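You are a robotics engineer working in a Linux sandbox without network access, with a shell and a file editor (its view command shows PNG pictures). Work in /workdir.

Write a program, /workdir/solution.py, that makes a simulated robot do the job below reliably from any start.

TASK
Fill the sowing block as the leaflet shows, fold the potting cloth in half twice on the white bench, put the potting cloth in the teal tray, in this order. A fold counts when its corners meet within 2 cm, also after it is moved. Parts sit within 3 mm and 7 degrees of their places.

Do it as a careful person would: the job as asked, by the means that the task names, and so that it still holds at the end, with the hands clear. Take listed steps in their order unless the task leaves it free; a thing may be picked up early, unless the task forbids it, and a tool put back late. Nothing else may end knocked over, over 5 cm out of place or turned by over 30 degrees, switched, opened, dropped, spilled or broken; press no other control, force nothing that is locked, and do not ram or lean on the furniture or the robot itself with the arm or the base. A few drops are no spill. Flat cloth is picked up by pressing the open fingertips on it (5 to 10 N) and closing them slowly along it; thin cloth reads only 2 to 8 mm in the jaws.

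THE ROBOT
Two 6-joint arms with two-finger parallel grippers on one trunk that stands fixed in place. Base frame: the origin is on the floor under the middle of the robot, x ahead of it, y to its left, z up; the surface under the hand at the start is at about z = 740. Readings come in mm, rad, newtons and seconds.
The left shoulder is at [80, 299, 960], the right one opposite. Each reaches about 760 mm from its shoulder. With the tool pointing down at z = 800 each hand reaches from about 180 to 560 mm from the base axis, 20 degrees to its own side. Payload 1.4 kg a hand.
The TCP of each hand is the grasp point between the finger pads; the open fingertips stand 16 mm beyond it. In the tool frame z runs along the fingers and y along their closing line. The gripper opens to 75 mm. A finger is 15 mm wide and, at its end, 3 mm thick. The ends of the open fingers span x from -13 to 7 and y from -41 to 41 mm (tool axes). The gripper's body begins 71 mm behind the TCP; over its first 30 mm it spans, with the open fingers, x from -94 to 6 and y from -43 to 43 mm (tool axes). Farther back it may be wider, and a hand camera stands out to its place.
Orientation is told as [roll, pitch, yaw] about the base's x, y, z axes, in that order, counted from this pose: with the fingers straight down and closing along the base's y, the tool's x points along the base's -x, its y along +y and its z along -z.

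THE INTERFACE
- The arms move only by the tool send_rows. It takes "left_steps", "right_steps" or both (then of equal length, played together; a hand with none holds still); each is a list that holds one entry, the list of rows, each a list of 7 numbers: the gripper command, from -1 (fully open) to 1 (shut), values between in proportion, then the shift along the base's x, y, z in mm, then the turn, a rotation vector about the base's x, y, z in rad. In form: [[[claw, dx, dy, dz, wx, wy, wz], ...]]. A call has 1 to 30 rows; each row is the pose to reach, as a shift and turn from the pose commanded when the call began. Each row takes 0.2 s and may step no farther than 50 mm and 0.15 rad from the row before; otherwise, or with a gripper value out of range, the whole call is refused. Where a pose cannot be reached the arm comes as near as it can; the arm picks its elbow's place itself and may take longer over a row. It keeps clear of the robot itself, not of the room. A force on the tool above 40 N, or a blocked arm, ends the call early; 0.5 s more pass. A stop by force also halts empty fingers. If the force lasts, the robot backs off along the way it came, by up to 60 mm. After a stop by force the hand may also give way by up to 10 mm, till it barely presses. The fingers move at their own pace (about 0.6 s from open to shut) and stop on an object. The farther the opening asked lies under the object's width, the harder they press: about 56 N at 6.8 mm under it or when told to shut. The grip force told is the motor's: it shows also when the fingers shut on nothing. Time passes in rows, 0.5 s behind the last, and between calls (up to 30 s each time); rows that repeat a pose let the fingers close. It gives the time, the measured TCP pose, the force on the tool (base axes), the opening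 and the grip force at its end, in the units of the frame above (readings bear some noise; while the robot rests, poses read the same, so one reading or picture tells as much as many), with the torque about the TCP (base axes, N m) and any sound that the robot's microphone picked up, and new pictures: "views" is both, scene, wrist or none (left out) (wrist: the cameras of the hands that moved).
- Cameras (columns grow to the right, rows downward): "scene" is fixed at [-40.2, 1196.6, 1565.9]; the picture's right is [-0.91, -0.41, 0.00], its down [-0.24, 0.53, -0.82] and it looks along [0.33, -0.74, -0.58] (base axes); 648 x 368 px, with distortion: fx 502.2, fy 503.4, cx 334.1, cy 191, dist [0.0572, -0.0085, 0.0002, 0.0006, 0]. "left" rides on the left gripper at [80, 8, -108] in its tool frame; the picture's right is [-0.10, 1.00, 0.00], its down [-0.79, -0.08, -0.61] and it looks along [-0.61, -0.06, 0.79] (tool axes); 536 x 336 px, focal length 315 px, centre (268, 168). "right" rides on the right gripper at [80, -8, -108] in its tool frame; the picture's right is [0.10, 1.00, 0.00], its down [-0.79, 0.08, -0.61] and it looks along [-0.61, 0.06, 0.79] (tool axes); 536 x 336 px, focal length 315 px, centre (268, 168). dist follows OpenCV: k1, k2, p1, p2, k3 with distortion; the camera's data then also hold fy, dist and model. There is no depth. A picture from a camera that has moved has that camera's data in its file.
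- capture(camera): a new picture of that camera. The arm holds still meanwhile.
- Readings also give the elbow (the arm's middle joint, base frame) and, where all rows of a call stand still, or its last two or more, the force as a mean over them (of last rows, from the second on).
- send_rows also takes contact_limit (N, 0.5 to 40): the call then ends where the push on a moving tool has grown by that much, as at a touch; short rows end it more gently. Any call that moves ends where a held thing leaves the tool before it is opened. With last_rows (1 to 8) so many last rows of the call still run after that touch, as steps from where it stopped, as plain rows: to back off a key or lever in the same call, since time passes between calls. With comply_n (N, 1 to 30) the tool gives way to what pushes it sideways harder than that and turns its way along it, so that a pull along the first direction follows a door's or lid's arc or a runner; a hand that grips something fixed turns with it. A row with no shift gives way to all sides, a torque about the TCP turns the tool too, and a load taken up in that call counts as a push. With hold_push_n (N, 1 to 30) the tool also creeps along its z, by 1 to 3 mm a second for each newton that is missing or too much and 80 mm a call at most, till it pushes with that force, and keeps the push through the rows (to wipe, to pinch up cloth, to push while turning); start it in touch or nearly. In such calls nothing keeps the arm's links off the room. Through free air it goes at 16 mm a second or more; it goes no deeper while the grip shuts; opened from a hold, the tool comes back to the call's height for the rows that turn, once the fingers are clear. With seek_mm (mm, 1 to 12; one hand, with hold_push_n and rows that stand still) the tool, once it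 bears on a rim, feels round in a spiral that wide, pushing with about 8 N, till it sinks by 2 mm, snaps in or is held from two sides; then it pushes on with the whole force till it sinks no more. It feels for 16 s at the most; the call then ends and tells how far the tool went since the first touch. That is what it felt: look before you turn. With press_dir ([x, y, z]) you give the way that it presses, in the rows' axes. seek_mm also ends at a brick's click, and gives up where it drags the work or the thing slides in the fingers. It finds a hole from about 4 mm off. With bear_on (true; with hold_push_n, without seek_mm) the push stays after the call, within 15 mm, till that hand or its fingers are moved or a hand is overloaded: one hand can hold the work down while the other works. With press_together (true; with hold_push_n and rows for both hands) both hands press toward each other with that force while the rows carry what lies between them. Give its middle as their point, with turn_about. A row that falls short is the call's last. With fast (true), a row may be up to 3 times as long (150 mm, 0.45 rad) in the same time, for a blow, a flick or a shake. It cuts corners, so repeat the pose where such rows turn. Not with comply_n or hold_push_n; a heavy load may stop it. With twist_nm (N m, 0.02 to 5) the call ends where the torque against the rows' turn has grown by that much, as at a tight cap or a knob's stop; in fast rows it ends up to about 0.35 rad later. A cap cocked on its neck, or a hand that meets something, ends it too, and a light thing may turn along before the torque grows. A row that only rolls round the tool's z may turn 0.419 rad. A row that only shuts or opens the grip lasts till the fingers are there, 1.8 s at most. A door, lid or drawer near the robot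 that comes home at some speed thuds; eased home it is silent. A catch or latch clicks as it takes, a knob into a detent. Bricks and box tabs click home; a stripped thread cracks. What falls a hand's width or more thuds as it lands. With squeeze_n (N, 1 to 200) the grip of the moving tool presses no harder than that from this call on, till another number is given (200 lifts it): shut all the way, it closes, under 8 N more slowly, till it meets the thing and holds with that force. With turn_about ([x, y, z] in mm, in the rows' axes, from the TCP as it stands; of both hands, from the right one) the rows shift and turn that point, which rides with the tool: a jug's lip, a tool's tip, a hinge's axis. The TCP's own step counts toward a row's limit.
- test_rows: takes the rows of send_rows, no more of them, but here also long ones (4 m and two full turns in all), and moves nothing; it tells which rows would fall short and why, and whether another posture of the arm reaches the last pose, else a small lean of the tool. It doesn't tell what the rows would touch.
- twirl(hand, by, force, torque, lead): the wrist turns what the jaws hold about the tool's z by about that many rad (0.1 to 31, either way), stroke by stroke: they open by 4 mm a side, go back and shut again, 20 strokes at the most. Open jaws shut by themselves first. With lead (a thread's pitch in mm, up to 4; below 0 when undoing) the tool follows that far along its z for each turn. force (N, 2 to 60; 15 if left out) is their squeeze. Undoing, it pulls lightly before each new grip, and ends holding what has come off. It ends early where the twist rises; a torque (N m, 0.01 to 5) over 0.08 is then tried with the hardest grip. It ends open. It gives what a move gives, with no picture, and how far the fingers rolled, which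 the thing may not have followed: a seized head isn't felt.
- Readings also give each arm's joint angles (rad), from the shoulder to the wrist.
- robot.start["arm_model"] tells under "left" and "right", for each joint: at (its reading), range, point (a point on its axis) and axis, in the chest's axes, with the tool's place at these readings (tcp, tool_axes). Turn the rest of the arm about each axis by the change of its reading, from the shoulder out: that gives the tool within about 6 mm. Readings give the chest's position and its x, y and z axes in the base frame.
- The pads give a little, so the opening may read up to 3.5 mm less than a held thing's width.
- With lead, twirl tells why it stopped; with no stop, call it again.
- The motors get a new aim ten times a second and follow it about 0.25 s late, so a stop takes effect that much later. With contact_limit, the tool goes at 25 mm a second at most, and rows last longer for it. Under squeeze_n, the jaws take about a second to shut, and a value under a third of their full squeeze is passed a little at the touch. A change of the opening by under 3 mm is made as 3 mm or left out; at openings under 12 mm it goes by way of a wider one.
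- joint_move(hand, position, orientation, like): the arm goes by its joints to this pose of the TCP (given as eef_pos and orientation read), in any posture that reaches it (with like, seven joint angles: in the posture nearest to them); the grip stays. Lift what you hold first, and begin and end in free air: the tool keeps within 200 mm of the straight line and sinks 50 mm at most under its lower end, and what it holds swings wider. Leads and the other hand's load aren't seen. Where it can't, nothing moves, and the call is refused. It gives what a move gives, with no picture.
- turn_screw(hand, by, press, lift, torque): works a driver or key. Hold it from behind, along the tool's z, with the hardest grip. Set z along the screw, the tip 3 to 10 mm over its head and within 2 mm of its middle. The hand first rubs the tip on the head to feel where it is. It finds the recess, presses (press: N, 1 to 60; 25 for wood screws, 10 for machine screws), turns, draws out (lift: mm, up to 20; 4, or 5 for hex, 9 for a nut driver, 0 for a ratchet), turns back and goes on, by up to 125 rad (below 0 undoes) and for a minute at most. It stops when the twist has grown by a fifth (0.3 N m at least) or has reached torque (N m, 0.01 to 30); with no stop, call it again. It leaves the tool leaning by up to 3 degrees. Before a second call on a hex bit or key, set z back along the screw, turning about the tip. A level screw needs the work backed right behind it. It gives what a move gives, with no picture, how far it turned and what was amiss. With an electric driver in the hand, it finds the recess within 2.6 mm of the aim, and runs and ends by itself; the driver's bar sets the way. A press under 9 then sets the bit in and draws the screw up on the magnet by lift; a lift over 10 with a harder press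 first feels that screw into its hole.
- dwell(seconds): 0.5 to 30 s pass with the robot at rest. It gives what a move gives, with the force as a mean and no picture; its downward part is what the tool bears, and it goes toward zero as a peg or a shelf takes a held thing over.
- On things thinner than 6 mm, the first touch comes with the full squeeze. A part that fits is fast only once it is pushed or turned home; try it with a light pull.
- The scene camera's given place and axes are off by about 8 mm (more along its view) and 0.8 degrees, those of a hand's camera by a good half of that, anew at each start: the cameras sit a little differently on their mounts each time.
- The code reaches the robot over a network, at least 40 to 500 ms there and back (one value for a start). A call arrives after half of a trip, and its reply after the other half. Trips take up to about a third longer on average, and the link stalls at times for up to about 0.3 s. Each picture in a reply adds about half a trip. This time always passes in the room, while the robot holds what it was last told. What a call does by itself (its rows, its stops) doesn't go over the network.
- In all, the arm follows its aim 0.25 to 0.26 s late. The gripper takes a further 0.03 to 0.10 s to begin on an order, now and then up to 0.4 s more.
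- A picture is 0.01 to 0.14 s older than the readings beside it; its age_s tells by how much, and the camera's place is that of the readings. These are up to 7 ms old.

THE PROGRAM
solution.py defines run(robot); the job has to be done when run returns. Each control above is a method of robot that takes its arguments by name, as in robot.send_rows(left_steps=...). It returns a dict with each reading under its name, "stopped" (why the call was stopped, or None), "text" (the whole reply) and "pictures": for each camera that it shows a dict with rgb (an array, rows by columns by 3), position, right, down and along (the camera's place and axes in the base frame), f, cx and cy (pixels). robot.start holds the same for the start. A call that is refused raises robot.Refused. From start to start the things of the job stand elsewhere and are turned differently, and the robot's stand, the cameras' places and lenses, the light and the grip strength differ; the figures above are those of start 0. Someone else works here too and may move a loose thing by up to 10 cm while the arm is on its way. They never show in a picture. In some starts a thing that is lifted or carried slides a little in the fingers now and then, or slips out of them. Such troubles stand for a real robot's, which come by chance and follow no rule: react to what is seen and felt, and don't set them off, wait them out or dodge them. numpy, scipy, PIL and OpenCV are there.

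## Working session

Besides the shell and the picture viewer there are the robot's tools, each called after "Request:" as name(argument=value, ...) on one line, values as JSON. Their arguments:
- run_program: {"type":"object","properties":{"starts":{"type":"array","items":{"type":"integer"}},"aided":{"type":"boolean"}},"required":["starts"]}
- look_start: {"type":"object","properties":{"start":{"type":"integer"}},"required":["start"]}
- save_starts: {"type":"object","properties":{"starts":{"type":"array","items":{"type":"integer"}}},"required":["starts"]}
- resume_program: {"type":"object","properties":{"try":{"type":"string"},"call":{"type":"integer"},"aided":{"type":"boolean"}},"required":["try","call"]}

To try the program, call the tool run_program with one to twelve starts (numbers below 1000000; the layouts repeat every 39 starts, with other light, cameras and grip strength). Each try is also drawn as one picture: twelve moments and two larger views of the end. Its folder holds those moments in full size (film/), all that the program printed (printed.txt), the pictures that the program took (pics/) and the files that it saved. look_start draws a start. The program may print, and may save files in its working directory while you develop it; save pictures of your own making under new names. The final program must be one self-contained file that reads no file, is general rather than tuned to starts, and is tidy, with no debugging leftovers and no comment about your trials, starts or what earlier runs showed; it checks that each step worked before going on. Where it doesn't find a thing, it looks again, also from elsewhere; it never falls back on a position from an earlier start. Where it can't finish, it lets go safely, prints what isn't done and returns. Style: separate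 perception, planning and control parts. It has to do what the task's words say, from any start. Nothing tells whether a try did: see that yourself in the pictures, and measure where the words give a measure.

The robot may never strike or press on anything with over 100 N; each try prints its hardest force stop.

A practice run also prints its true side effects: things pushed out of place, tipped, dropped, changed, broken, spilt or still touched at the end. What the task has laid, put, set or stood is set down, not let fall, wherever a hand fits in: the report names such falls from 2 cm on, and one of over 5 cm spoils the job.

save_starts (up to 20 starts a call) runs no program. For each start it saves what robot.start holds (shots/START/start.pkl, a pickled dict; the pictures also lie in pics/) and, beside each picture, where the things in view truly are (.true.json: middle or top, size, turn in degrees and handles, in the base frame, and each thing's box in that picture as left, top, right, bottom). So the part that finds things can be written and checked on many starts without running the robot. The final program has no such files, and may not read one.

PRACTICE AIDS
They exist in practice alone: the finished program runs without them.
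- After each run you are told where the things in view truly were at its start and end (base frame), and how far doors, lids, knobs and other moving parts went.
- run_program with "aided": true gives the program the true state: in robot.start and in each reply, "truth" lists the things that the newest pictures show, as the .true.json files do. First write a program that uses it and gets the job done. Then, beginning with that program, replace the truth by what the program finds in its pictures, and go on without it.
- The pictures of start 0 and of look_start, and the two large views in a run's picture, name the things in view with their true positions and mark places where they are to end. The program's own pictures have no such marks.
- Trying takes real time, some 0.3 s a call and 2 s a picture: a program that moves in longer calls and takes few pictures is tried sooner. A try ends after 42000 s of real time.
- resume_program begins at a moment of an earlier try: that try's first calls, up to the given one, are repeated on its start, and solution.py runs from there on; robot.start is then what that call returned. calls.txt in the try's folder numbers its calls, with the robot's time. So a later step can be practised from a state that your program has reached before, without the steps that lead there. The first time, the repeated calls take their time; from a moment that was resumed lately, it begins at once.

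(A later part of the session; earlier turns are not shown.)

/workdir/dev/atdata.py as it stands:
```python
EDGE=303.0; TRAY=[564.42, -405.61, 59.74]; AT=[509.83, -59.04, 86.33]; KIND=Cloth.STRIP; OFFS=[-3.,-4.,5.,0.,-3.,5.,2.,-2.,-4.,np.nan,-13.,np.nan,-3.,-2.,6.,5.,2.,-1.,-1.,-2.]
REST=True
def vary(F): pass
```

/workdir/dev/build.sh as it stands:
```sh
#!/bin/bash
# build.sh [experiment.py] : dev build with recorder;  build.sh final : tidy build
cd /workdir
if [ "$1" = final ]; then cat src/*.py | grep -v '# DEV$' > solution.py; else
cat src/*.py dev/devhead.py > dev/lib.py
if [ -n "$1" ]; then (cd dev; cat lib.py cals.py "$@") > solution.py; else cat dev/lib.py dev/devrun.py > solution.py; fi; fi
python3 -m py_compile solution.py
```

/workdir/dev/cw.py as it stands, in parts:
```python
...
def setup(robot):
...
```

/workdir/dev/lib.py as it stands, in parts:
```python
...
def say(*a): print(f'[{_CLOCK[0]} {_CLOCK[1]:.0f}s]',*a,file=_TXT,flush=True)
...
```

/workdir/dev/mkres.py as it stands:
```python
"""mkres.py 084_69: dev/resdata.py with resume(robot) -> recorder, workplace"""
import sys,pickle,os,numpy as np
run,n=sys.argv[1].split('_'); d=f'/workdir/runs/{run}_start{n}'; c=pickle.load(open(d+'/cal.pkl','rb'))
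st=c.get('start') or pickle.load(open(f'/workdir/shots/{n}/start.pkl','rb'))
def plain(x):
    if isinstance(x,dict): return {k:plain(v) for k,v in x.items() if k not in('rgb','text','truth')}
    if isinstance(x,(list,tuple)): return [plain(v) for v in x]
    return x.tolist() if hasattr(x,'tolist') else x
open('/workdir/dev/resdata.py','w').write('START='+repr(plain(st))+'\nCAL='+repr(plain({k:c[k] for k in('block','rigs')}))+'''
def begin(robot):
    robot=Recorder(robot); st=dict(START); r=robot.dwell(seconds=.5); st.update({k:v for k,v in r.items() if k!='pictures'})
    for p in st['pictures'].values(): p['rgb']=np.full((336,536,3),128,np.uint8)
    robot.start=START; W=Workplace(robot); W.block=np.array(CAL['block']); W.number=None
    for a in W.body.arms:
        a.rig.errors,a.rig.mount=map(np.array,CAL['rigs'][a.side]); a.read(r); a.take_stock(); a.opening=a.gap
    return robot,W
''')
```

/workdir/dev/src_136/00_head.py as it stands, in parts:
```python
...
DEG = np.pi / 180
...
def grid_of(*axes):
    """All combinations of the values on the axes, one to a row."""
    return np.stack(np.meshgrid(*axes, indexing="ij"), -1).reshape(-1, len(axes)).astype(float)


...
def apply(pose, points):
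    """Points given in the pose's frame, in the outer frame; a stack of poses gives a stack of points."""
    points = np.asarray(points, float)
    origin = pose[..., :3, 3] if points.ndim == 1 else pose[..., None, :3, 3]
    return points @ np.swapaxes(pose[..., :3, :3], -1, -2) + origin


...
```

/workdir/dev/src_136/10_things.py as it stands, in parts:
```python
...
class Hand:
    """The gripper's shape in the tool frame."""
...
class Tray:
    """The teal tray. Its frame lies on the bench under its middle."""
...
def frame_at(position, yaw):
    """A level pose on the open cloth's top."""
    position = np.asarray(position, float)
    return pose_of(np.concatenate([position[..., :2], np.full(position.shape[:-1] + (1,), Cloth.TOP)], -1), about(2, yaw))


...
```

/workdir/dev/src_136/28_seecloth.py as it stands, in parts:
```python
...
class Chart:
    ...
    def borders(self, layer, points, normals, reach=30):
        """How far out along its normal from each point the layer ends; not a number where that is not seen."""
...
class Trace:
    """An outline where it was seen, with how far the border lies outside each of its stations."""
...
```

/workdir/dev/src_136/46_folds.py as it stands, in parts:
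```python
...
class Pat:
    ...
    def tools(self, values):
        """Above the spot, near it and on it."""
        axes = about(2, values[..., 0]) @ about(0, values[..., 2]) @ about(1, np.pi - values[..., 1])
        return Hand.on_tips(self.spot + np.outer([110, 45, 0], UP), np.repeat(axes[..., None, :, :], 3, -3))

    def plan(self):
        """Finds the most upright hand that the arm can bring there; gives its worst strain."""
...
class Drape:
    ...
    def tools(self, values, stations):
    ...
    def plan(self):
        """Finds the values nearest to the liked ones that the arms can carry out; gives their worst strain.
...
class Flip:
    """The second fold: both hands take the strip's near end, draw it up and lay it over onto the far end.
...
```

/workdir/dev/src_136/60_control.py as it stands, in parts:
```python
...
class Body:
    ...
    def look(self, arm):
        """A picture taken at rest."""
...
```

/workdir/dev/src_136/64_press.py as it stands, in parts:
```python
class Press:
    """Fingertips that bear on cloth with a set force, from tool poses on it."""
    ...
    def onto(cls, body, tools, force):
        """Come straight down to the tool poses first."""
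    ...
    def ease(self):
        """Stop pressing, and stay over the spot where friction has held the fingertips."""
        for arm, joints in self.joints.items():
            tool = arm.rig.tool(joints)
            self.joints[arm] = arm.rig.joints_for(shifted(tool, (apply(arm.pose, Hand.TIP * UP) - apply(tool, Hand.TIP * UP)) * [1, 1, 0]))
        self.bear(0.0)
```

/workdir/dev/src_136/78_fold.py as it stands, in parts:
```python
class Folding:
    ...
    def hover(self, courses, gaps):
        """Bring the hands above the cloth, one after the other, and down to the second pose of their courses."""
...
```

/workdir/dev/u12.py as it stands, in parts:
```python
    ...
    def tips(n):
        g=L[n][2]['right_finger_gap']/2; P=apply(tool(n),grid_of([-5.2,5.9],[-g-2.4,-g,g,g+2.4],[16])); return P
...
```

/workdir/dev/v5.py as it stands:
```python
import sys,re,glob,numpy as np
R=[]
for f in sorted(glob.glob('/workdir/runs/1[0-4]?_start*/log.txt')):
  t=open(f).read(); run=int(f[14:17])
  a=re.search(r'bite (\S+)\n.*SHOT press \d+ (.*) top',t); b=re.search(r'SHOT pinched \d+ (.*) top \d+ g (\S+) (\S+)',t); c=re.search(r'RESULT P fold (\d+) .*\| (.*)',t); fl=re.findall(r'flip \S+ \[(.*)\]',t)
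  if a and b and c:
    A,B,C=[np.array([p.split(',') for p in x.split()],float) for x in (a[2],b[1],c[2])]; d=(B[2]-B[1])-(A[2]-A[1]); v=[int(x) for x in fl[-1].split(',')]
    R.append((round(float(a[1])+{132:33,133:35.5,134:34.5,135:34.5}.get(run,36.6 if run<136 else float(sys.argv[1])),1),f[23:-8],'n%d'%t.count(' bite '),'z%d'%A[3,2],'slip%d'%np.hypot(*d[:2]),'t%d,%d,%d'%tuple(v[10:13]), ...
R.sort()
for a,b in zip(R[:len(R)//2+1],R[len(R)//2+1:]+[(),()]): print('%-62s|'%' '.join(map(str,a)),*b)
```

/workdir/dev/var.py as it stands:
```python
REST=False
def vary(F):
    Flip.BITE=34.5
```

View /workdir/view/a.png

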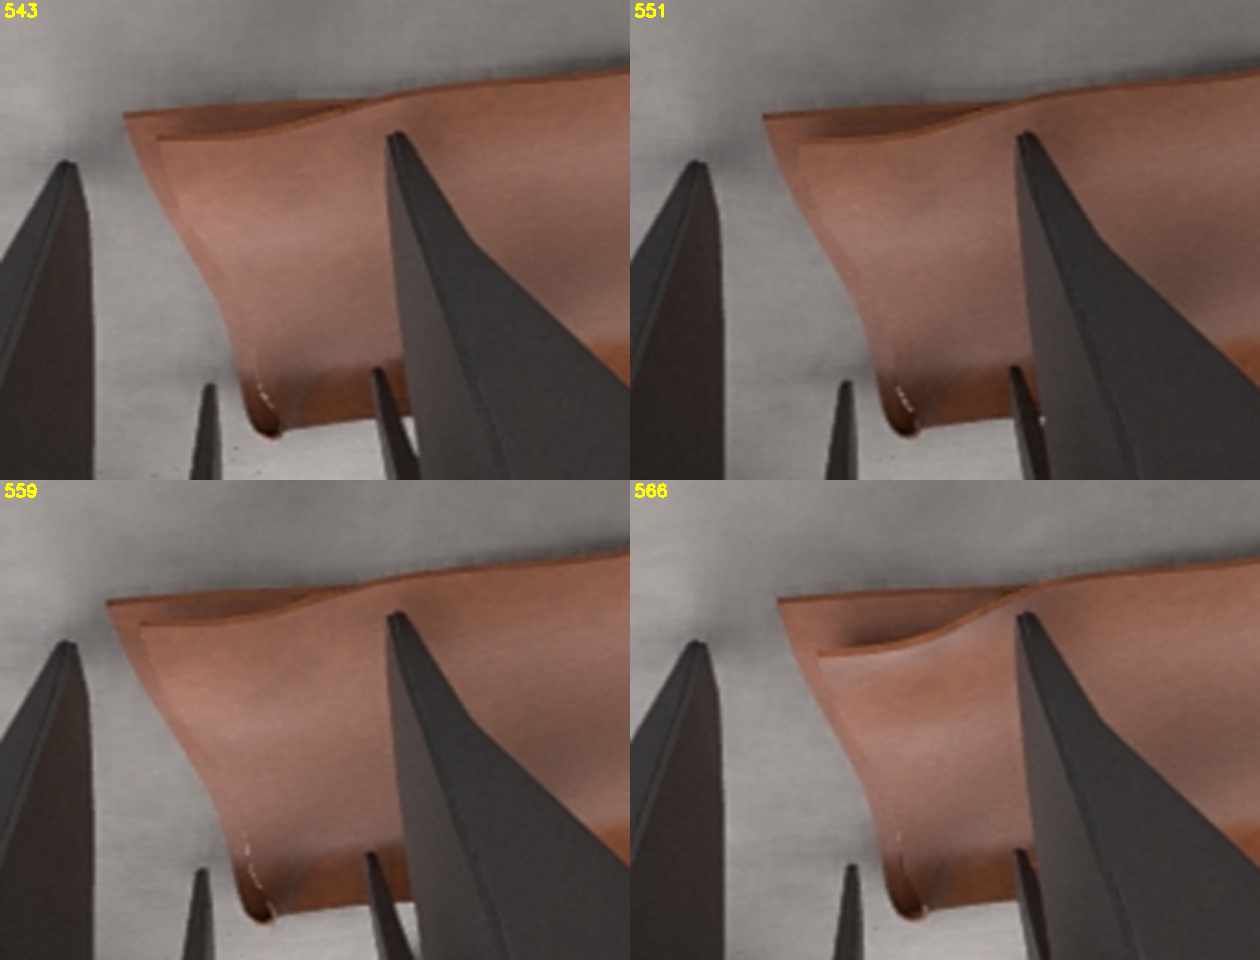

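```bash
cd /workdir/dev && python3 v5.py 36
```

```text
33.5 406 n4 z3 slip0 t10,-21,35 c0 11,2 c3 17,-4 24           | 36.5 349 n1 z3 slip0 t6,-25,29 c0 2,5 c3 7,-1 16
34.6 406 n1 z3 slip1 t10,-21,35 c0 -2,3 c3 5,-2 14            | 36.5 355 n4 z3 slip1 t2,-22,31 c0 1,5 c3 5,-2 14
34.8 409 n1 z2 slip1 t4,-26,36 c0 -3,-8 c3 -1,-4 15           | 36.5 396 n1 z3 slip0 t4,-22,31 c0 4,2 c3 8,-3 14
35.4 346 n3 z3 slip1 t4,-21,31 c0 1,-1 c3 6,-4 14             | 36.6 347 n1 z3 slip1 t4,-22,32 c0 1,-2 c3 7,-8 16
35.4 400 n2 z3 slip1 t7,-22,34 c0 5,-3 c3 17,-5 19            | 36.6 358 n1 z2 slip1 t2,-25,31 c0 1,4 c3 8,1 15
35.5 320 n2 z5 slip1 t2,-20,32 c0 7,-4 c3 7,-4 15             | 36.7 329 n2 z3 slip1 t2,-24,30 c0 -2,7 c3 5,1 17
35.5 348 n2 z3 slip0 t10,-19,32 c0 6,-6 c3 7,-5 16            | 36.7 366 n1 z3 slip1 t7,-30,27 c0 2,1 c3 6,-5 14
35.5 401 n1 z3 slip1 t6,-19,36 c0 0,3 c3 6,-2 14              | 36.7 383 n1 z4 slip0 t2,-25,30 c0 2,3 c3 4,-2 13
35.5 409 n2 z2 slip1 t2,-25,36 c0 9,-7 c3 14,-5 19            | 36.8 336 n2 z3 slip1 t5,-18,32 c0 7,3 c3 10,-2 15
35.6 356 n2 z3 slip1 t7,-28,28 c0 0,2 c3 4,1 13               | 36.8 390 n3 z4 slip1 t4,-23,31 c0 2,3 c3 4,-4 14
35.7 315 n4 z3 slip0 t2,-23,30 c0 3,4 c3 7,-6 15              | 36.8 412 n2 z3 slip1 t5,-20,32 c0 3,4 c3 8,-1 14
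35.7 316 n2 z3 slip1 t3,-24,31 c0 -2,-1 c3 4,-4 13            | 36.9 341 n2 z3 slip1 t4,-22,31 c0 5,5 c3 8,0 15
35.7 328 n2 z3 slip0 t7,-21,33 c0 4,0 c3 5,-7 15              | 36.9 351 n1 z3 slip1 t2,-21,31 c0 0,2 c3 5,-5 14
35.7 405 n1 z4 slip1 t0,-20,19 c0 1,-3 c3 7,-7 15             | 36.9 354 n2 z2 slip3 t2,-23,31 c0 -2,0 c3 6,1 14
35.8 350 n2 z3 slip0 t7,-19,33 c0 1,-1 c3 4,-2 15             | 36.9 359 n1 z3 slip1 t2,-24,32 c0 4,3 c3 8,-7 20
35.8 368 n2 z3 slip0 t7,-26,30 c0 -1,5 c3 4,-2 17             | 36.9 364 n4 z3 slip0 t3,-23,30 c0 0,1 c3 4,-3 13
35.9 410 n3 z3 slip1 t2,-26,29 c0 1,0 c3 5,-2 14              | 37.0 334 n2 z3 slip7 t4,-22,31 c0 -6,10 c3 2,3 17
36.0 343 n2 z3 slip0 t3,-22,31 c0 3,-10 c3 3,1 20             | 37.0 337 n2 z3 slip0 t3,-25,30 c0 1,2 c3 4,-4 13
36.0 408 n4 z3 slip1 t2,-18,30 c0 3,1 c3 7,-5 15              | 37.1 339 n1 z3 slip0 t6,-20,31 c0 6,-2 c3 12,-12 20
36.1 325 n2 z3 slip1 t2,-24,30 c0 4,4 c3 6,-3 14              | 37.2 20 n2 z4 slip1 t2,-24,30 c0 -1,4 c3 4,-1 15
36.1 352 n1 z3 slip1 t5,-19,32 c0 2,3 c3 7,-1 14              | 37.2 314 n1 z3 slip0 t3,-23,31 c0 3,-2 c3 6,-7 15
36.1 395 n2 z3 slip1 t5,-30,30 c0 0,2 c3 5,0 13               | 37.2 333 n4 z3 slip1 t5,-19,32 c0 0,1 c3 3,-7 14
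36.1 402 n2 z3 slip1 t3,-22,31 c0 2,2 c3 8,1 14               | 37.2 379 n3 z3 slip1 t4,-18,33 c0 6,2 c3 10,3 13
36.2 323 n2 z3 slip1 t6,-19,36 c0 -3,1 c3 3,-4 13             | 37.2 404 n1 z3 slip1 t4,-21,33 c0 0,1 c3 5,1 15
36.2 335 n1 z3 slip1 t4,-22,30 c0 2,4 c3 9,-3 16              | 37.2 413 n1 z3 slip1 t2,-23,31 c0 3,5 c3 6,0 15
36.2 338 n2 z3 slip3 t0,-27,28 c0 -3,-3 c3 0,-8 14            | 37.3 401 n1 z3 slip0 t7,-19,35 c0 -4,-1 c3 4,-2 19
36.2 345 n3 z3 slip0 t6,-21,30 c0 -1,2 c3 3,-4 14             | 37.5 377 n2 z3 slip2 t0,-23,27 c0 -1,-1 c3 4,-7 15
36.3 344 n2 z3 slip1 t4,-22,31 c0 -1,3 c3 3,-1 14             | 37.6 406 n3 z7 slip13 t11,-22,36 c0 -14,20 c3 1,12 29
36.3 353 n2 z4 slip1 t2,-24,31 c0 5,5 c3 8,-5 16              | 37.8 372 n3 z3 slip0 t2,-24,31 c0 2,0 c3 6,-2 14
36.3 357 n1 z4 slip1 t7,-19,33 c0 5,-4 c3 9,-6 16             |
36.4 375 n3 z3 slip1 t4,-19,28 c0 5,-3 c3 10,-6 16            |
```

```bash
cd /workdir/dev && ls -la ../runs/13[0-5]_*/log.pkl 2>/dev/null | awk '{print $5,$9}' | tr '\n' ' '; echo; cat prep.sh res.sh; cat devhead.py; cat y1.py; grep -n "flip\|bite\|SHOT press\|SHOT pinched" ../runs/131_start406/log.txt | cut -c1-200
```

```text
85470521 ../runs/130_start351/log.pkl 87204586 ../runs/130_start364/log.pkl 88901535 ../runs/130_start366/log.pkl 86046028 ../runs/130_start368/log.pkl 82159171 ../runs/130_start372/log.pkl 84279276 ../runs/130_start375/log.pkl 88911219 ../runs/130_start377/log.pkl 64644443 ../runs/130_start379/log.pkl 83170752 ../runs/130_start383/log.pkl 87047156 ../runs/130_start390/log.pkl 83123790 ../runs/130_start395/log.pkl 84936049 ../runs/130_start396/log.pkl 86585841 ../runs/131_start379/log.pkl 86565680 ../runs/131_start400/log.pkl 85035262 ../runs/131_start401/log.pkl 80985154 ../runs/131_start402/log.pkl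 80312111 ../runs/131_start404/log.pkl 95991697 ../runs/131_start405/log.pkl 99997138 ../runs/131_start406/log.pkl 85255071 ../runs/131_start408/log.pkl 80999194 ../runs/131_start409/log.pkl 100425025 ../runs/131_start410/log.pkl 83795336 ../runs/131_start412/log.pkl 82685897 ../runs/131_start413/log.pkl 19442549 ../runs/132_start406/log.pkl 17714539 ../runs/133_start406/log.pkl 17730685 ../runs/134_start401/log.pkl 17716158 ../runs/135_start409/log.pkl 
#!/bin/bash
# prep.sh RUN_N CALL 'python for vary'
cd /workdir/dev; python3 mkres.py $1; python3 mkat.py $1 $2; printf "REST=${REST:-False}\ndef vary(F):\n    $3\n" > var.py; ./build.sh resdata.py atdata.py var.py cw.py p1.py
#!/bin/bash
d=$(ls -dt /workdir/runs/*/ | head -1); echo $d; grep -h "bite\|SHOT pinched\|RESULT\|SETBACK" $d/log.txt | cut -d' ' -f3- | cut -c1-130
import pickle, time, traceback
_TXT=open('log.txt','w'); _CLOCK=[0,0]; LIMIT=[1300]
def say(*a): print(f'[{_CLOCK[0]} {_CLOCK[1]:.0f}s]',*a,file=_TXT,flush=True)
np.set_printoptions(precision=2,suppress=True,linewidth=200)
class Recorder:
    def __init__(s,robot):
        s.robot=robot; s.start=robot.start; s.Refused=robot.Refused; s.f=open('log.pkl','wb'); pickle.dump(('start',{},robot.start),s.f); s.T={}; s.note(robot.start)
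    def note(s,r):
        for t in r.get('truth',[]): s.T.setdefault(t['name'],{}).update(t)
    def __getattr__(s,n):
        def call(**k):
            r=getattr(s.robot,n)(**k); pickle.dump((n,k,r),s.f); s.f.flush(); _CLOCK[0]+=1; _CLOCK[1]=r.get('time_s',_CLOCK[1]); s.note(r); s.last=r
            if _CLOCK[1]>LIMIT[0]: LIMIT[0]=1e9; raise TimeoutError('dev limit')
            if r.get('stopped') or (n=='send_rows' and 'out of reach' in r['text']): say('STOP',r['stopped'] or [l[:5]+l[l.find('(row'):] for l in r['text'].split(chr(10)) if 'out of reach' in l])
            return r
        return call
def mark(view,tag,outline=None,pose=None,usable=None,pts=()):
    im=(view.edges**2-8).clip(0,255)
    if usable is not None: im[usable<.5]=im[usable<.5]*[1,.75,1]+[20,0,20]
    im=im.clip(0,255).astype(np.uint8)
    if outline is not None: pts=apply(pose,outline(apply(np.linalg.inv(pose),view.camera[:3,3]))[0])
    for u in (view.project(np.array(pts))+.5 if len(pts) else ()):
        if 0<=u[0]<im.shape[1] and 0<=u[1]<im.shape[0]: im[int(u[1]),int(u[0])]=(0,255,255)
    cv2.imwrite(f'm{_CLOCK[0]:04d}_{tag}.jpg',np.ascontiguousarray(im[::-1,::-1,::-1]),[1,92])
SHOT=lambda tag:None
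MODE=['H']
ints=lambda a:' '.join('%d'%round(v) if v==v else '-' for v in np.ravel(a))
_run=run
def run(robot):
    global SHOT
    LIMIT[0]=3500; robot=Recorder(robot); T=robot.T; box=[]; init=Folding.__init__
    def keep(s,w): init(s,w); box.append(s)
    Folding.__init__=keep
    def shot(tag):
        F=box[0]; W=F.workplace; n=_CLOCK[0]
        if tag=='start': pickle.dump(dict(start=robot.start,block=W.block,rigs={a.side:(a.rig.errors,a.rig.mount) for a in W.body.arms}),open('cal.pkl','wb'))
        if 'potting cloth' not in T: return say('SHOT-',tag,n,'g',W.left.gap,W.right.gap)
        if tag in('setback','fold','patted'): robot.capture(camera='scene')
        t=T['potting cloth']; C=np.array(t['own_corners'])
        say('SHOT',tag,n,' '.join('%d,%d,%d'%tuple(c-[0,0,740]) for c in C),'top',int(t['top_z']-740),'g',W.left.gap,W.right.gap)
        if tag in('start','slid','fold','tray'):
            c=F.cloth; D=apply(np.linalg.inv(c.frame),C)[:,:2]; kind={Cloth.OPEN:'O',Cloth.STRIP:'S',Cloth.PACKET:'P'}[c.outline]
            d=lambda i,j:np.linalg.norm(C[i]-C[j]); sp=0 if kind=='O' else max(d(0,3),d(1,2)) if kind=='S' else max(d(i,j) for i in range(4) for j in range(4))
            say('RESULT',kind,tag,round(sp),'at',ints(place_of(c.frame)/[1,1,DEG]),'|',' '.join('%d,%d'%tuple(np.round(p)) for p in D)); say('OFFS',kind,' | '.join(map(ints,c.offsets.reshape(4,5))))
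    SHOT=shot; _run(robot); say('END')
261:[552 920s] flip inf False
270:[573 964s] flip 0.4 [336, -61, -8, -99, 0, 0, 32, 0, -3, 27, 11, -22, 36, 0, 0, 15, -3, -14, 19, -1, -29, 15]
276:[588 995s]   bite -3.0
285:[600 1009s]   bite -2.3
290:[608 1018s]   bite 1.0
291:[608 1018s] SHOT press 608 338,-61,1 658,-109,1 663,-107,3 343,-64,7 top 17 g 45.0 43.9
293:[611 1025s] SHOT pinched 611 396,-75,22 658,-110,1 656,-97,2 395,-77,27 top 42 g 5.4 7.8
```

```bash
cd /workdir/dev && cat p1.py cw.py mkat.py; sed -n 262,292p ../runs/131_start406/log.txt | cut -c1-160; head -12 ../runs/133_start406/log.txt | cut -c1-160; sed -n '/def settle/,/def grip/p' ../src/60_control.py; sed -n '/def bearing/,/^$/p' ../src/60_control.py
```

```text
def run(robot):
    F=setup(robot); T=F.robot.T; F.workplace.places={}; L,R=F.arms; B=F.body
    F.watch.edge=EDGE; F.watch.tray=Trace(Tray.OUTER,frame_at(TRAY,TRAY[2]*DEG),np.zeros(20))
    F.cloth=Trace(KIND,frame_at(AT,AT[2]*DEG),np.array(OFFS)); vary(F)
    try:
        if KIND is Cloth.STRIP: F.fold_again()
        if REST: F.put_away()
    except Exception: say('RESULT FAILED',traceback.format_exc()[-300:]); SHOT('end')
FARM={16:(309.1,319.4),55:(306.4,332.4),94:(301.1,256.2),133:(279.7,277.1),172:(293.9,264.8),211:(303.7,253.7),250:(324.6,272.0)}
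ints=lambda a:' '.join('%d'%round(v) if v==v else '-' for v in np.ravel(a))
def setup(robot):
    global SHOT
    robot,W=begin(robot); F=Folding(W); T=robot.T; F.robot=robot
    F.number=next((k for k,v in FARM.items() if np.abs(np.array(robot.start['left_eef_pos'][:2])-v).max()<1.5),W.number)
    W.places={p:pose_of([*T[p.name]['centre'][:2],BENCH]) for p in PARTS if p.name in T}; init=Site.__init__
    def site(s,*a):
        init(s,*a); s.boxes['block']=(s.boxes['block'][0],np.r_[Block.HALF,15]); s.boxes.update({p.name:(P,np.array([16,16,80])) for p,P in W.places.items() if P[1,3]<260})
    Site.__init__=site
    def shot(tag):
        W.body.read(robot.dwell(seconds=.5)); robot.capture(camera='scene'); t=T['potting cloth']; C=np.array(t['own_corners']); n=_CLOCK[0]
        if tag in('gathered','pinched','hang','laid','gripped','in','beak','under','over','press','push'):
            for a in W.body.arms: robot.capture(camera=a.side)
        say('SHOT',tag,n,' '.join('%d,%d,%d'%tuple(c-[0,0,740]) for c in C),'top',int(t['top_z']-740),'g',W.left.gap,W.right.gap)
        if tag in('start','slid','fold','tray'):
            c=F.cloth; D=apply(np.linalg.inv(c.frame),C)[:,:2]; kind={Cloth.OPEN:'O',Cloth.STRIP:'S',Cloth.PACKET:'P'}[c.outline]
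            d=lambda i,j:np.linalg.norm(C[i]-C[j]); sp=0 if kind=='O' else max(d(0,3),d(1,2)) if kind=='S' else max(d(i,j) for i in range(4) for j in range(4))
            say('RESULT',kind,tag,round(sp),'at',ints(place_of(c.frame)/[1,1,DEG]),'|',' '.join('%d,%d'%tuple(np.round(p)) for p in D)); say('OFFS',kind,' | '.join(map(ints,c.offsets.reshape(4,5))))
    SHOT=shot; return F
def run(robot):
    F=setup(robot); v=dict(V.get(F.number,{})); say('RESULT',v); vary(F,v)
    try: F.fold_once(); F.fold_again(); F.put_away()
    except Exception: say('RESULT FAILED',traceback.format_exc()[-300:]); SHOT('end')
"""mkat.py 096_126 call: state of the cloth at that call -> atdata.py"""
import sys,re,pickle
run,n=sys.argv[1].split('_'); call=int(sys.argv[2])
log=''.join(l for l in open(f'/workdir/runs/{run}_start{n}/log.txt') if re.match(r'\[\d+ ',l) and int(l[1:].split()[0])<=call+1 and ('SHOT' not in l))
g=lambda w:[float(x) for x in re.findall(rf'search {w} \(array\(\[(.*?)\]',log)[-1].split(',')]
k,o=re.findall(r'OFFS (\w) (.*)',log)[-1]
open('atdata.py','w').write(f"EDGE={max(160,pickle.load(open('layouts.pkl','rb'))[int(n)%39]['edge'])}; TRAY={g('teal tray')}; AT={g('potting cloth')}; KIND=Cloth.{dict(S='STRIP',P='PACKET',O='OPEN')[k]}; OFFS=[{','.join('np.nan' if x=='-' else x+'.' for x in o.replace('|','').split())}]\nREST=True\ndef vary(F): pass\n")
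[552 920s] slide 1 0.1 [ 487. -175.   91.] [ 489. -175.   90.  -39.  -59.    0.    0.    3.]
[556 932s]   unmoved 0 14
[557 933s]    settle [ 0.03  0.68 -0.42] [-0.25  0.04  0.22]
[561 945s]   short [11.98 12.64 -0.  ]
[573 964s]   search potting cloth (array([ 494.5 , -167.87,   81.62]), np.float64(1.0), np.float64(3.0))
[573 964s] SHOT slid 573 338,-61,1 658,-109,1 663,-107,3 343,-64,3 top 18 g 24.6 0.0
[573 964s] RESULT S slid 6 at 495 -168 82 | 83,170 82,-153 85,-158 81,165
[573 964s] OFFS S -4 -4 5 2 -2 | 10 7 0 -1 0 | 2 -4 -5 -2 9 | 4 1 0 1 0
[573 964s] flip 0.4 [336, -61, -8, -99, 0, 0, 32, 0, -3, 27, 11, -22, 36, 0, 0, 15, -3, -14, 19, -1, -29, 15]
[581 986s]   unmoved 0 32
[582 988s]    settle [0.73 0.15 0.79] [ 0.02 -0.09 -0.09]
[582 988s]    settle [-1.8   0.44  0.94] [-0.15  0.2  -0.05]
[583 989s]    settle [-1.75  0.03 -0.05] [-0.25  0.42 -0.1 ]
[584 990s]    settle [-0.06  0.73 -0.69] [-0.35 -0.19 -0.14]
[588 995s]   bite -3.0
[590 998s]    settle [-1.18  0.74 -2.92] [ 0.24 -0.21  0.09]
[591 999s]    settle [ 1.09 -1.01 -0.33] [ 0.12 -0.34  0.07]
[592 1000s]    settle [ 0.21 -0.21 -0.72] [ 0.12 -0.29  0.15]
[592 1000s]    settle [ 2.81 -0.36  0.78] [ 0.29 -0.17 -0.19]
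[593 1001s]    settle [1.45 0.36 1.28] [ 0.29  0.1  -0.11]
[594 1002s]    settle [1.54 0.18 1.38] [ 0.29  0.1  -0.12]
[595 1003s]    settle [-1.46 -0.84  1.99] [ 0.33  0.86 -0.19]
[596 1004s]    settle [0.66 0.71 2.19] [ 0.41  0.42 -0.15]
[600 1009s]   bite -2.3
[602 1012s]    settle [-0.86  0.79 -2.22] [-0.33  0.29 -0.26]
[603 1013s]    settle [-0.35  0.73 -1.1 ] [-0.14 -0.02  0.16]
[603 1013s]    settle [-2.52 -0.75 -2.43] [-0.39  0.33  0.4 ]
[604 1014s]    settle [ 0.94 -0.14 -1.39] [-0.01 -0.44  0.16]
[608 1018s]   bite 1.0
[608 1018s] SHOT press 608 338,-61,1 658,-109,1 663,-107,3 343,-64,7 top 17 g 45.0 43.9
[609 1022s]   pinch [7.2, 8.6]
[1 965s] flip 0.4 [336, -62, -8, -104, 0, 0, 32, 0, -8, 28, 10, -21, 35, -1, 0, 16, -2, -8, 19, 2, -31, 15]
[9 992s]   unmoved 0 33
[10 994s]    settle [0.35 0.74 0.06] [ 0.08  0.07 -0.04]
[10 994s]    settle [-1.15  0.74  0.13] [-0.06  0.02 -0.12]
[11 995s]    settle [-1.26  0.11 -1.18] [-0.41  0.13 -0.17]
[12 996s]    settle [-0.84 -0.37 -1.19] [-0.48  0.08 -0.3 ]
[16 1000s]   bite -0.9
[20 1002s] SHOT press 18 339,-61,1 658,-109,1 663,-107,3 344,-65,3 top 17 g 47.0 44.3
[21 1006s]   pinch [6.2, 8.9]
[27 1010s] SHOT pinched 25 392,-72,20 658,-112,1 662,-110,3 391,-74,24 top 37 g 4.1 8.1
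[33 1020s]   far end [ 2. -1. -2. -0.  1.  4.  5.  6.  7.  7.  6.  4.  5.  8. 12.]
[33 1020s] end [457.5 -73.2  -2.8] [ 10. -21.  34.   3. -31.  16.]
    def settle(self, arm, pose, point, across=0.6, upright=2.0, tries=6):
        """Correct the arm till a point that rides with the tool is where the pose puts it; tells whether it is.

        Small level misses are left to the wrist, whose friction throws the tool off least.
        """
        for _ in range(tries):
            miss = apply(arm.pose, point) - apply(pose, point)
            say('   settle',miss,twist_between(pose,arm.pose)[3:]/DEG)  # DEV
            if np.hypot(*miss[:2]) < across and abs(miss[2]) < upright:
                return True
            steps = np.eye(6)[3:5] * 0.001
            slopes = (apply(arm.rig.tool(arm.joints + steps), point) - apply(arm.pose, point)).T
            turns = np.linalg.solve(slopes[:2], -0.85 * miss[:2])
            if abs(miss[2] + slopes[2] @ turns) < upright and np.abs(turns).max() < 25:
                self.play({arm: (arm.wanted + turns @ steps)[None]}, rest=1)
            else:
                self.follow(arm, [nudged(arm.pose, 0.8 * twist_between(arm.pose, pose))], 3.0, rest=1)
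        return False

    def grip(self, arm, gap, force=200):
    def bearing(self, joints, force):
        """How far the soft joints must be led past their values for the fingertips to press down with a force."""
        def height(values):
            return apply(self.kinematics.forward(values), Hand.TIP * UP)[..., 2]
```

```bash
cd /workdir/dev && cat > p2.py <<'EOF'
def inset_of(F,arm,corner,view):
    chart=F.watch.chart([view]); tips=apply(np.linalg.inv(corner)@arm.pose,grid_of([0],[-arm.gap/2,arm.gap/2],[Hand.TIP])); t=tips[tips[:,0].argmax()]
    return t[0]+chart.borders(chart.cloth,apply(corner,[[0,-35,0]]),-corner[None,:3,0],18)[0], chart.borders(chart.cloth,apply(corner,[[12,0,0]]),corner[None,:3,1],18)[0]-t[1], t[2]
def run(robot):
    F=setup(robot); T=F.robot.T; F.workplace.places={}; L,R=F.arms; B=F.body; LIMIT[0]=9000
    F.watch.edge=EDGE; F.watch.tray=Trace(Tray.OUTER,frame_at(TRAY,TRAY[2]*DEG),np.zeros(20))
    F.cloth=Trace(KIND,frame_at(AT,AT[2]*DEG),np.array(OFFS))
    flip=Flip(F.watch.site,F.rigs,F.cloth); flip.plan(); S=flip.stations[0].copy()
    F.hover({arm:flip.tools(flip.values,h)[:2] for h,arm in enumerate(F.arms)},[p.gap for p in flip.PINCHES])
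    for dx,dy in GRID:
        flip.stations[0]=S+[0,dx,-dy,0,0,0,0]
        press=Press.onto(B,{arm:flip.tools(flip.values,h)[flip.ON] for h,arm in enumerate(F.arms)},flip.FORCE)
        v=B.look(L); C=np.array(T['potting cloth']['own_corners']); D=apply(np.linalg.inv(flip.near),C)
        say('RESULT',dx,dy,np.round(inset_of(F,L,flip.near,v),1),'up',np.round(D[3]-D[0],1),'far',np.round(D[2]-D[1]))
        press.ease()
EOF
python3 mkres.py 131_406; python3 mkat.py 131_406 573; echo "GRID=[(x,y) for y in (8,4,0,-3,-6) for x in (-4,-1,2,5)]" > var.py; ./build.sh resdata.py atdata.py var.py cw.py p2.py
```

```text
(no output)
```

Request:
resume_program(try="131_start406", call=573, aided=true)

```text
start 406: the program ran to its end; ended at 1171 s after 157 calls; force stops 0; side effects: potting cloth is still touched; picture: runs/137_start406/film.png
truly, at the start (base frame, mm): sowing block middle [499.0, 247.0, 754.0], turned -96.0 degrees; red seed tube middle [197.0, 170.0, 769.0], turned -68.0 degrees; yellow seed tube middle [308.0, 392.0, 769.0], turned 50.0 degrees; blue seed tube middle [356.0, 390.0, 769.0], turned -172.0 degrees; green seed tube middle [210.0, 452.0, 769.0], turned -107.0 degrees; soil tamper middle [307.0, 143.0, 775.0], turned 129.0 degrees; dust blower middle [359.0, 301.0, 782.0], turned -43.0 degrees; leaf brush middle [221.0, 356.0, 781.0], turned 102.0 degrees; dropper bottle middle [277.0, 293.0, 780.0], turned -9.0 degrees; seedling dibber middle [312.0, 219.0, 784.0], turned -116.0 degrees; potting cloth middle [379.0, -95.0, 741.0], its own corners [[187.0, 54.0, 742.0], [221.0, -268.0, 741.0], [562.0, -238.0, 741.0], [528.0, 84.0, 741.0]], 100% lying open; white bench top [498.0, -50.0, 740.0], turned -90.0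 degrees; teal tray top [497.0, -458.0, 744.0], turned -101.0 degrees
truly, at the end (base frame, mm): sowing block middle [499.0, 247.0, 754.0], turned -96.0 degrees; red seed tube middle [541.0, 345.0, 779.0], turned -18.0 degrees; yellow seed tube middle [535.0, 295.0, 779.0], turned 79.0 degrees; blue seed tube middle [530.0, 243.0, 779.0], turned 134.0 degrees; green seed tube middle [524.0, 192.0, 779.0], turned 175.0 degrees; purple seed tube middle [518.0, 141.0, 779.0], turned -159.0 degrees; soil tamper middle [481.0, 351.0, 785.0], turned -177.0 degrees; dust blower middle [476.0, 301.0, 792.0], turned -42.0 degrees; leaf brush middle [470.0, 250.0, 791.0], turned -44.0 degrees; dropper bottle middle [464.0, 199.0, 790.0], turned -110.0 degrees; seedling dibber middle [458.0, 149.0, 794.0], turned -110.0 degrees; potting cloth middle [491.0, -165.0, 742.0], its own corners [[339.0, -60.0, 741.0], [657.0, -108.0, 741.0], [662.0, -106.0, 743.0], [343.0, -62.0, 743.0]], 54% lying open; white bench top [498.0, -50.0, 740.0], turned -90.0 degrees; teal tray middle [497.0, -458.0, 752.0], turned -101.0 degrees
```

```bash
cd /workdir/dev && ./res.sh
```

```text
/workdir/runs/137_start406/
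RESULT -4 8 [31.8 30.3  2.9] up [ 5.4 -2.2  5. ] far [4. 3. 2.]
RESULT -1 8 [33.5 28.9  3. ] up [ 5.4 -2.2  2. ] far [5. 3. 2.]
RESULT 2 8 [35.4 29.9  2.7] up [ 5.4 -2.2  2. ] far [5. 3. 2.]
RESULT 5 8 [38.4 30.4  2.7] up [ 4.4 -2.4  2. ] far [5. 3. 2.]
RESULT -4 4 [32.2 27.   3. ] up [ 5.4 -2.2  2. ] far [5. 3. 2.]
RESULT -1 4 [32.8 27.1  2.7] up [ 5.4 -2.2  2. ] far [5. 3. 2.]
RESULT 2 4 [36.2 26.5  3. ] up [ 5.4 -2.2  2. ] far [5. 3. 2.]
RESULT 5 4 [38.5 26.5  2.5] up [ 5.4 -2.2  2. ] far [5. 3. 2.]
RESULT -4 0 [30.4 22.9  2.9] up [ 5.4 -2.2  4. ] far [5. 3. 2.]
RESULT -1 0 [32.4 23.8  2.8] up [ 5.4 -2.2  2. ] far [5. 3. 2.]
RESULT 2 0 [35.8  nan  2.8] up [ 7.4 -1.9  9. ] far [5. 3. 2.]
RESULT 5 0 [38.3 24.4  2.7] up [ 6.4 -2.1  8. ] far [5. 3. 2.]
RESULT -4 -3 [30.3 20.5  2.9] up [ 6.4 -2.1  4. ] far [5. 3. 2.]
RESULT -1 -3 [33.2 21.3  2.8] up [ 5.4 -2.2  2. ] far [5. 3. 2.]
RESULT 2 -3 [35.6 20.5  2.8] up [ 6.2 -1.1  2. ] far [5. 3. 2.]
RESULT 5 -3 [38.8 20.2  2.8] up [ 6.4 -2.1  6. ] far [5. 3. 2.]
RESULT -4 -6 [30.4 17.8  3. ] up [ 5.2 -1.2  4. ] far [5. 3. 2.]
RESULT -1 -6 [33.6 18.8  2.7] up [ 5.2 -1.2  2. ] far [5. 3. 2.]
RESULT 2 -6 [35.5 16.5  2.7] up [ 5.2 -1.2  2. ] far [5. 3. 2.]
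RESULT 5 -6 [38.7 16.9  2.8] up [ 4.2 -1.4  3. ] far [5. 3. 2.]
```

```bash
cd /workdir/dev && cat u18.py common.py; sed -n '/def borders/,/def fit/p' ../src/28_seecloth.py; sed -n '/^def finger_tools/,/^class/p' ../src/4*.py; sed -n '/def on_tips/,/^$/p' ../src/10_things.py; ls -d ../runs/*/log.pkl | sed 's/.*runs.//;s/_.*//' | uniq -c | tr '\n' ' '
```

```text
"""u18.py RUNS: hem at the open corner by trace, by the left camera at hover (and at the press), against truth"""
from off import *; import re
rows=[]
for R in sys.argv[1].split(','):
  for d in sorted(glob.glob(f'/workdir/runs/{R}_start*')):
    run=d.split('/')[-1]; log=open(d+'/log.txt').read()
    if 'SHOT press' not in log or 'SHOT pinched' not in log: continue
    L=calls(run); cal=pickle.load(open(d+'/cal.pkl','rb')); rig=Rig(cal.get('start') or L[0][2],'left'); rig.errors,rig.mount=cal['rigs']['left']
    m=re.search(r'SHOT press (\d+)',log); a=int(m[1]); b=int(re.search(r'SHOT pinched (\d+)',log).group(1)); pre=log[:m.start()]
    def C(i):
        while True:
            t=[x for x in L[i][2].get('truth',[]) if x['name']=='potting cloth']
            if t: return np.array(t[0]['own_corners'])
            i-=1
    p=np.array(re.findall(r'search potting cloth \(array\(\[(.*?)\]',pre)[-1].split(','),float); o=np.array([np.nan if x=='-' else float(x) for x in re.findall(r'OFFS S (.*)',pre)[-1].replace('|','').split()])
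    strip=Trace(Cloth.STRIP,frame_at(p,p[2]*DEG),o); border=apply(np.linalg.inv(strip.frame),strip.points); near=strip.frame@pose_of([border[4,0],border[5,1],0],about(2,-90*DEG)); N=np.linalg.inv(near)
    def view(i):
        r=next(x[2] for x in L[i::-1] if 'left_eef_pos' in x[2]); return View(L[i][2]['pictures']['left'],rig,rig.kinematics.inverse(read_pose(r,'left')),r['left_finger_gap'])
    caps=[i for i in range(a+3) if L[i][0]=='capture' and L[i][1]['camera']=='left']; u=int(re.findall(r'\[(\d+) \d+s\]\s+unmoved',pre)[-1])
    h=[i for i in caps if i<=u][-1]; out=[]
    for i in (h,caps[-1]):
        v=view(i); ch=Chart([(v,v.free)],Cloth.TOP+1)
        out.append(np.r_[ch.borders(ch.cloth,apply(near,grid_of([0],[-17,-35,-45],[0])),np.tile(-near[:3,0],(3,1)),12),ch.borders(ch.cloth,apply(near,grid_of([8],[0],[0])),near[None,:3,1],12)]*[-1,-1,-1,1])
    r=L[a-1][2]; T=rig.tool(rig.kinematics.inverse(read_pose(r,'left'))); g=r['left_finger_gap']; tips=apply(N,apply(T,np.array([[0,s*g/2,16] for s in(1,-1)]))); c=apply(N,C(h)); cp=apply(N,C(a)); e=apply(N,C(b)); D=(e[1]-e[2])-(cp[1]-cp[2])
    rows.append(np.r_[c[0,:2],c[3,:2],cp[0,0]-c[0,0],tips[:,0].max(),tips[:,0].min(),out[0],out[1],D[0]])
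    print(run.replace('start',''),' '.join('%5.1f'%x for x in rows[-1]))
rows=np.array(rows); np.save('/tmp/u18.npy',rows)
import pickle, json, numpy as np, cv2
def load(s):
    return pickle.load(open(f'/workdir/shots/{s}/start.pkl','rb'))
def truth(s):
    T={}
    for c in ('scene','left','right'):
        for t in json.load(open(f'/workdir/shots/{s}/pics/000_{c}.true.json'))['things']:
            T.setdefault(t['name'],t)
    return T
def save(name,rgb):
    cv2.imwrite('/workdir/view/'+name, cv2.cvtColor(np.ascontiguousarray(rgb),cv2.COLOR_RGB2BGR))
def grid(ims,n):
    h=max(i.shape[0] for i in ims); w=max(i.shape[1] for i in ims)
    out=np.zeros((h*((len(ims)+n-1)//n),w*n,3),np.uint8)
    for k,i in enumerate(ims):
        out[(k//n)*h:(k//n)*h+i.shape[0],(k%n)*w:(k%n)*w+i.shape[1]]=i
    return out
def label(im,t):
    im=np.ascontiguousarray(im).copy()
    cv2.putText(im,str(t),(4,16),cv2.FONT_HERSHEY_SIMPLEX,0.55,(255,255,0),2)
    return im
from scipy.spatial.transform import Rotation as Rot
def up(i,k): return cv2.resize(np.ascontiguousarray(i),None,fx=k,fy=k,interpolation=cv2.INTER_CUBIC)
def rlog(d): return pickle.load(open(f'/workdir/runs/{d}/log.pkl','rb'))
def calls(d):
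    f=open(f'/workdir/runs/{d}/log.pkl','rb'); out=[]
    while True:
        try: out.append(pickle.load(f))
        except Exception: return out
def scatter(x,y,c=None,xl=None,yl=None,title='',size=260,step=None):
    x,y=np.asarray(x,float),np.asarray(y,float); xl=xl or (x.min(),x.max()); yl=yl or (y.min(),y.max()); im=np.full((size,size,3),255,np.uint8)
    f=lambda a,b:(int((a-xl[0])/(xl[1]-xl[0])*size),int(size-(b-yl[0])/(yl[1]-yl[0])*size))
    if step:
        for a in np.arange(np.ceil(xl[0]/step)*step,xl[1],step): cv2.line(im,f(a,yl[0]),f(a,yl[1]),(225,)*3 if a else (120,)*3)
        for a in np.arange(np.ceil(yl[0]/step)*step,yl[1],step): cv2.line(im,f(xl[0],a),f(xl[1],a),(225,)*3 if a else (120,)*3)
    c=np.zeros(len(x)) if c is None else (np.asarray(c,float)-np.min(c))/(np.ptp(c)+1e-9)
    for a,b,k in zip(x,y,c): cv2.circle(im,f(a,b),2,(int(255*k),0,int(255*(1-k))),-1)
    cv2.rectangle(im,(0,0),(size-1,size-1),(0,0,0)); cv2.putText(im,title,(4,14),0,.45,(0,0,0)); return im
    def borders(self, layer, points, normals, reach=30):
        """How far out along its normal from each point the layer ends; not a number where that is not seen."""
        steps = np.arange(-reach, reach) + 0.5
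        across = np.cross(normals, UP)[:, None, None] * np.array([-4, 0, 4])[:, None, None]
        lines = points[:, None, None] + normals[:, None, None] * steps[:, None] + across
        values, seen = self.at(layer, lines).mean(1), self.at(self.seen, lines).min(1) > 0.99
        first = ((values < 0.5) | ~seen).argmax(1)
        near = np.abs(np.arange(len(steps)) + 0.5 - first[:, None]) < 4
        offsets = first - 4 + (values * near).sum(1) - reach
        return np.where((first >= 4) & (seen | ~near).all(1), offsets, np.nan)

    def fit(self, layer, outline, frame):
def finger_tools(frames, offsets, lean, tilt, facing):
    """Tool poses that close along the x of level frames, with one fingertip at their origin and the grasp point so far ahead of it.

    lean points the fingers along x, tilt points them along y times facing.
    """
    leaning = frames[..., :3, :3] @ about(1, -lean)
    tips = frames[..., :3, 3] + leaning[..., 0] * np.asarray(offsets)[..., None]
    return Hand.on_tips(tips, leaning @ about(2, facing * np.pi / 2) @ about(1, np.pi - tilt))


def stacked(parts):
    """The parts of a rating side by side, one row for each trial, counting only what is above zero."""
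    return np.concatenate([np.maximum(part, 0).reshape(len(part), -1) for part in parts], 1)


class Pat:
    def on_tips(cls, tips, axes):
        """Tool poses with the fingers' ends over the given points and their lowest corner at that height."""
        corners = apply(pose_of(np.zeros(3), axes), grid_of([-5.2, 5.9], [-4, 4], [0]))
        return pose_of(tips - axes[..., 2] * cls.TIP - corners[..., 2].min(-1)[..., None] * UP, axes)

      1 003       3 005       1 006       1 007       1 008       1 009       1 010       1 011       2 012       1 013       1 014       1 015       1 016       6 018       1 019       2 023       5 024       2 025       7 026       3 027       4 028       5 029       6 030       4 031       5 032       5 033       6 035       6 036       6 037       2 038       1 039       6 040       6 044       7 045      12 046      10 047       4 048       6 049       2 051      10 052       9 053       9 054       2 056       1 058       1 086       1 087       1 088       1 089       1 090       1 091       1 092       1 093       1 094      12 095      12 096       1 097       1 098       1 099      12 100      12 105       1 106       1 107       1 108      12 117       1 118      12 119      12 120       1 121       1 122       1 123       1 125       1 126       1 127       1 128      12 129      12 130      12 131       1 132       1 133       1 134       1 135       1 137 
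```

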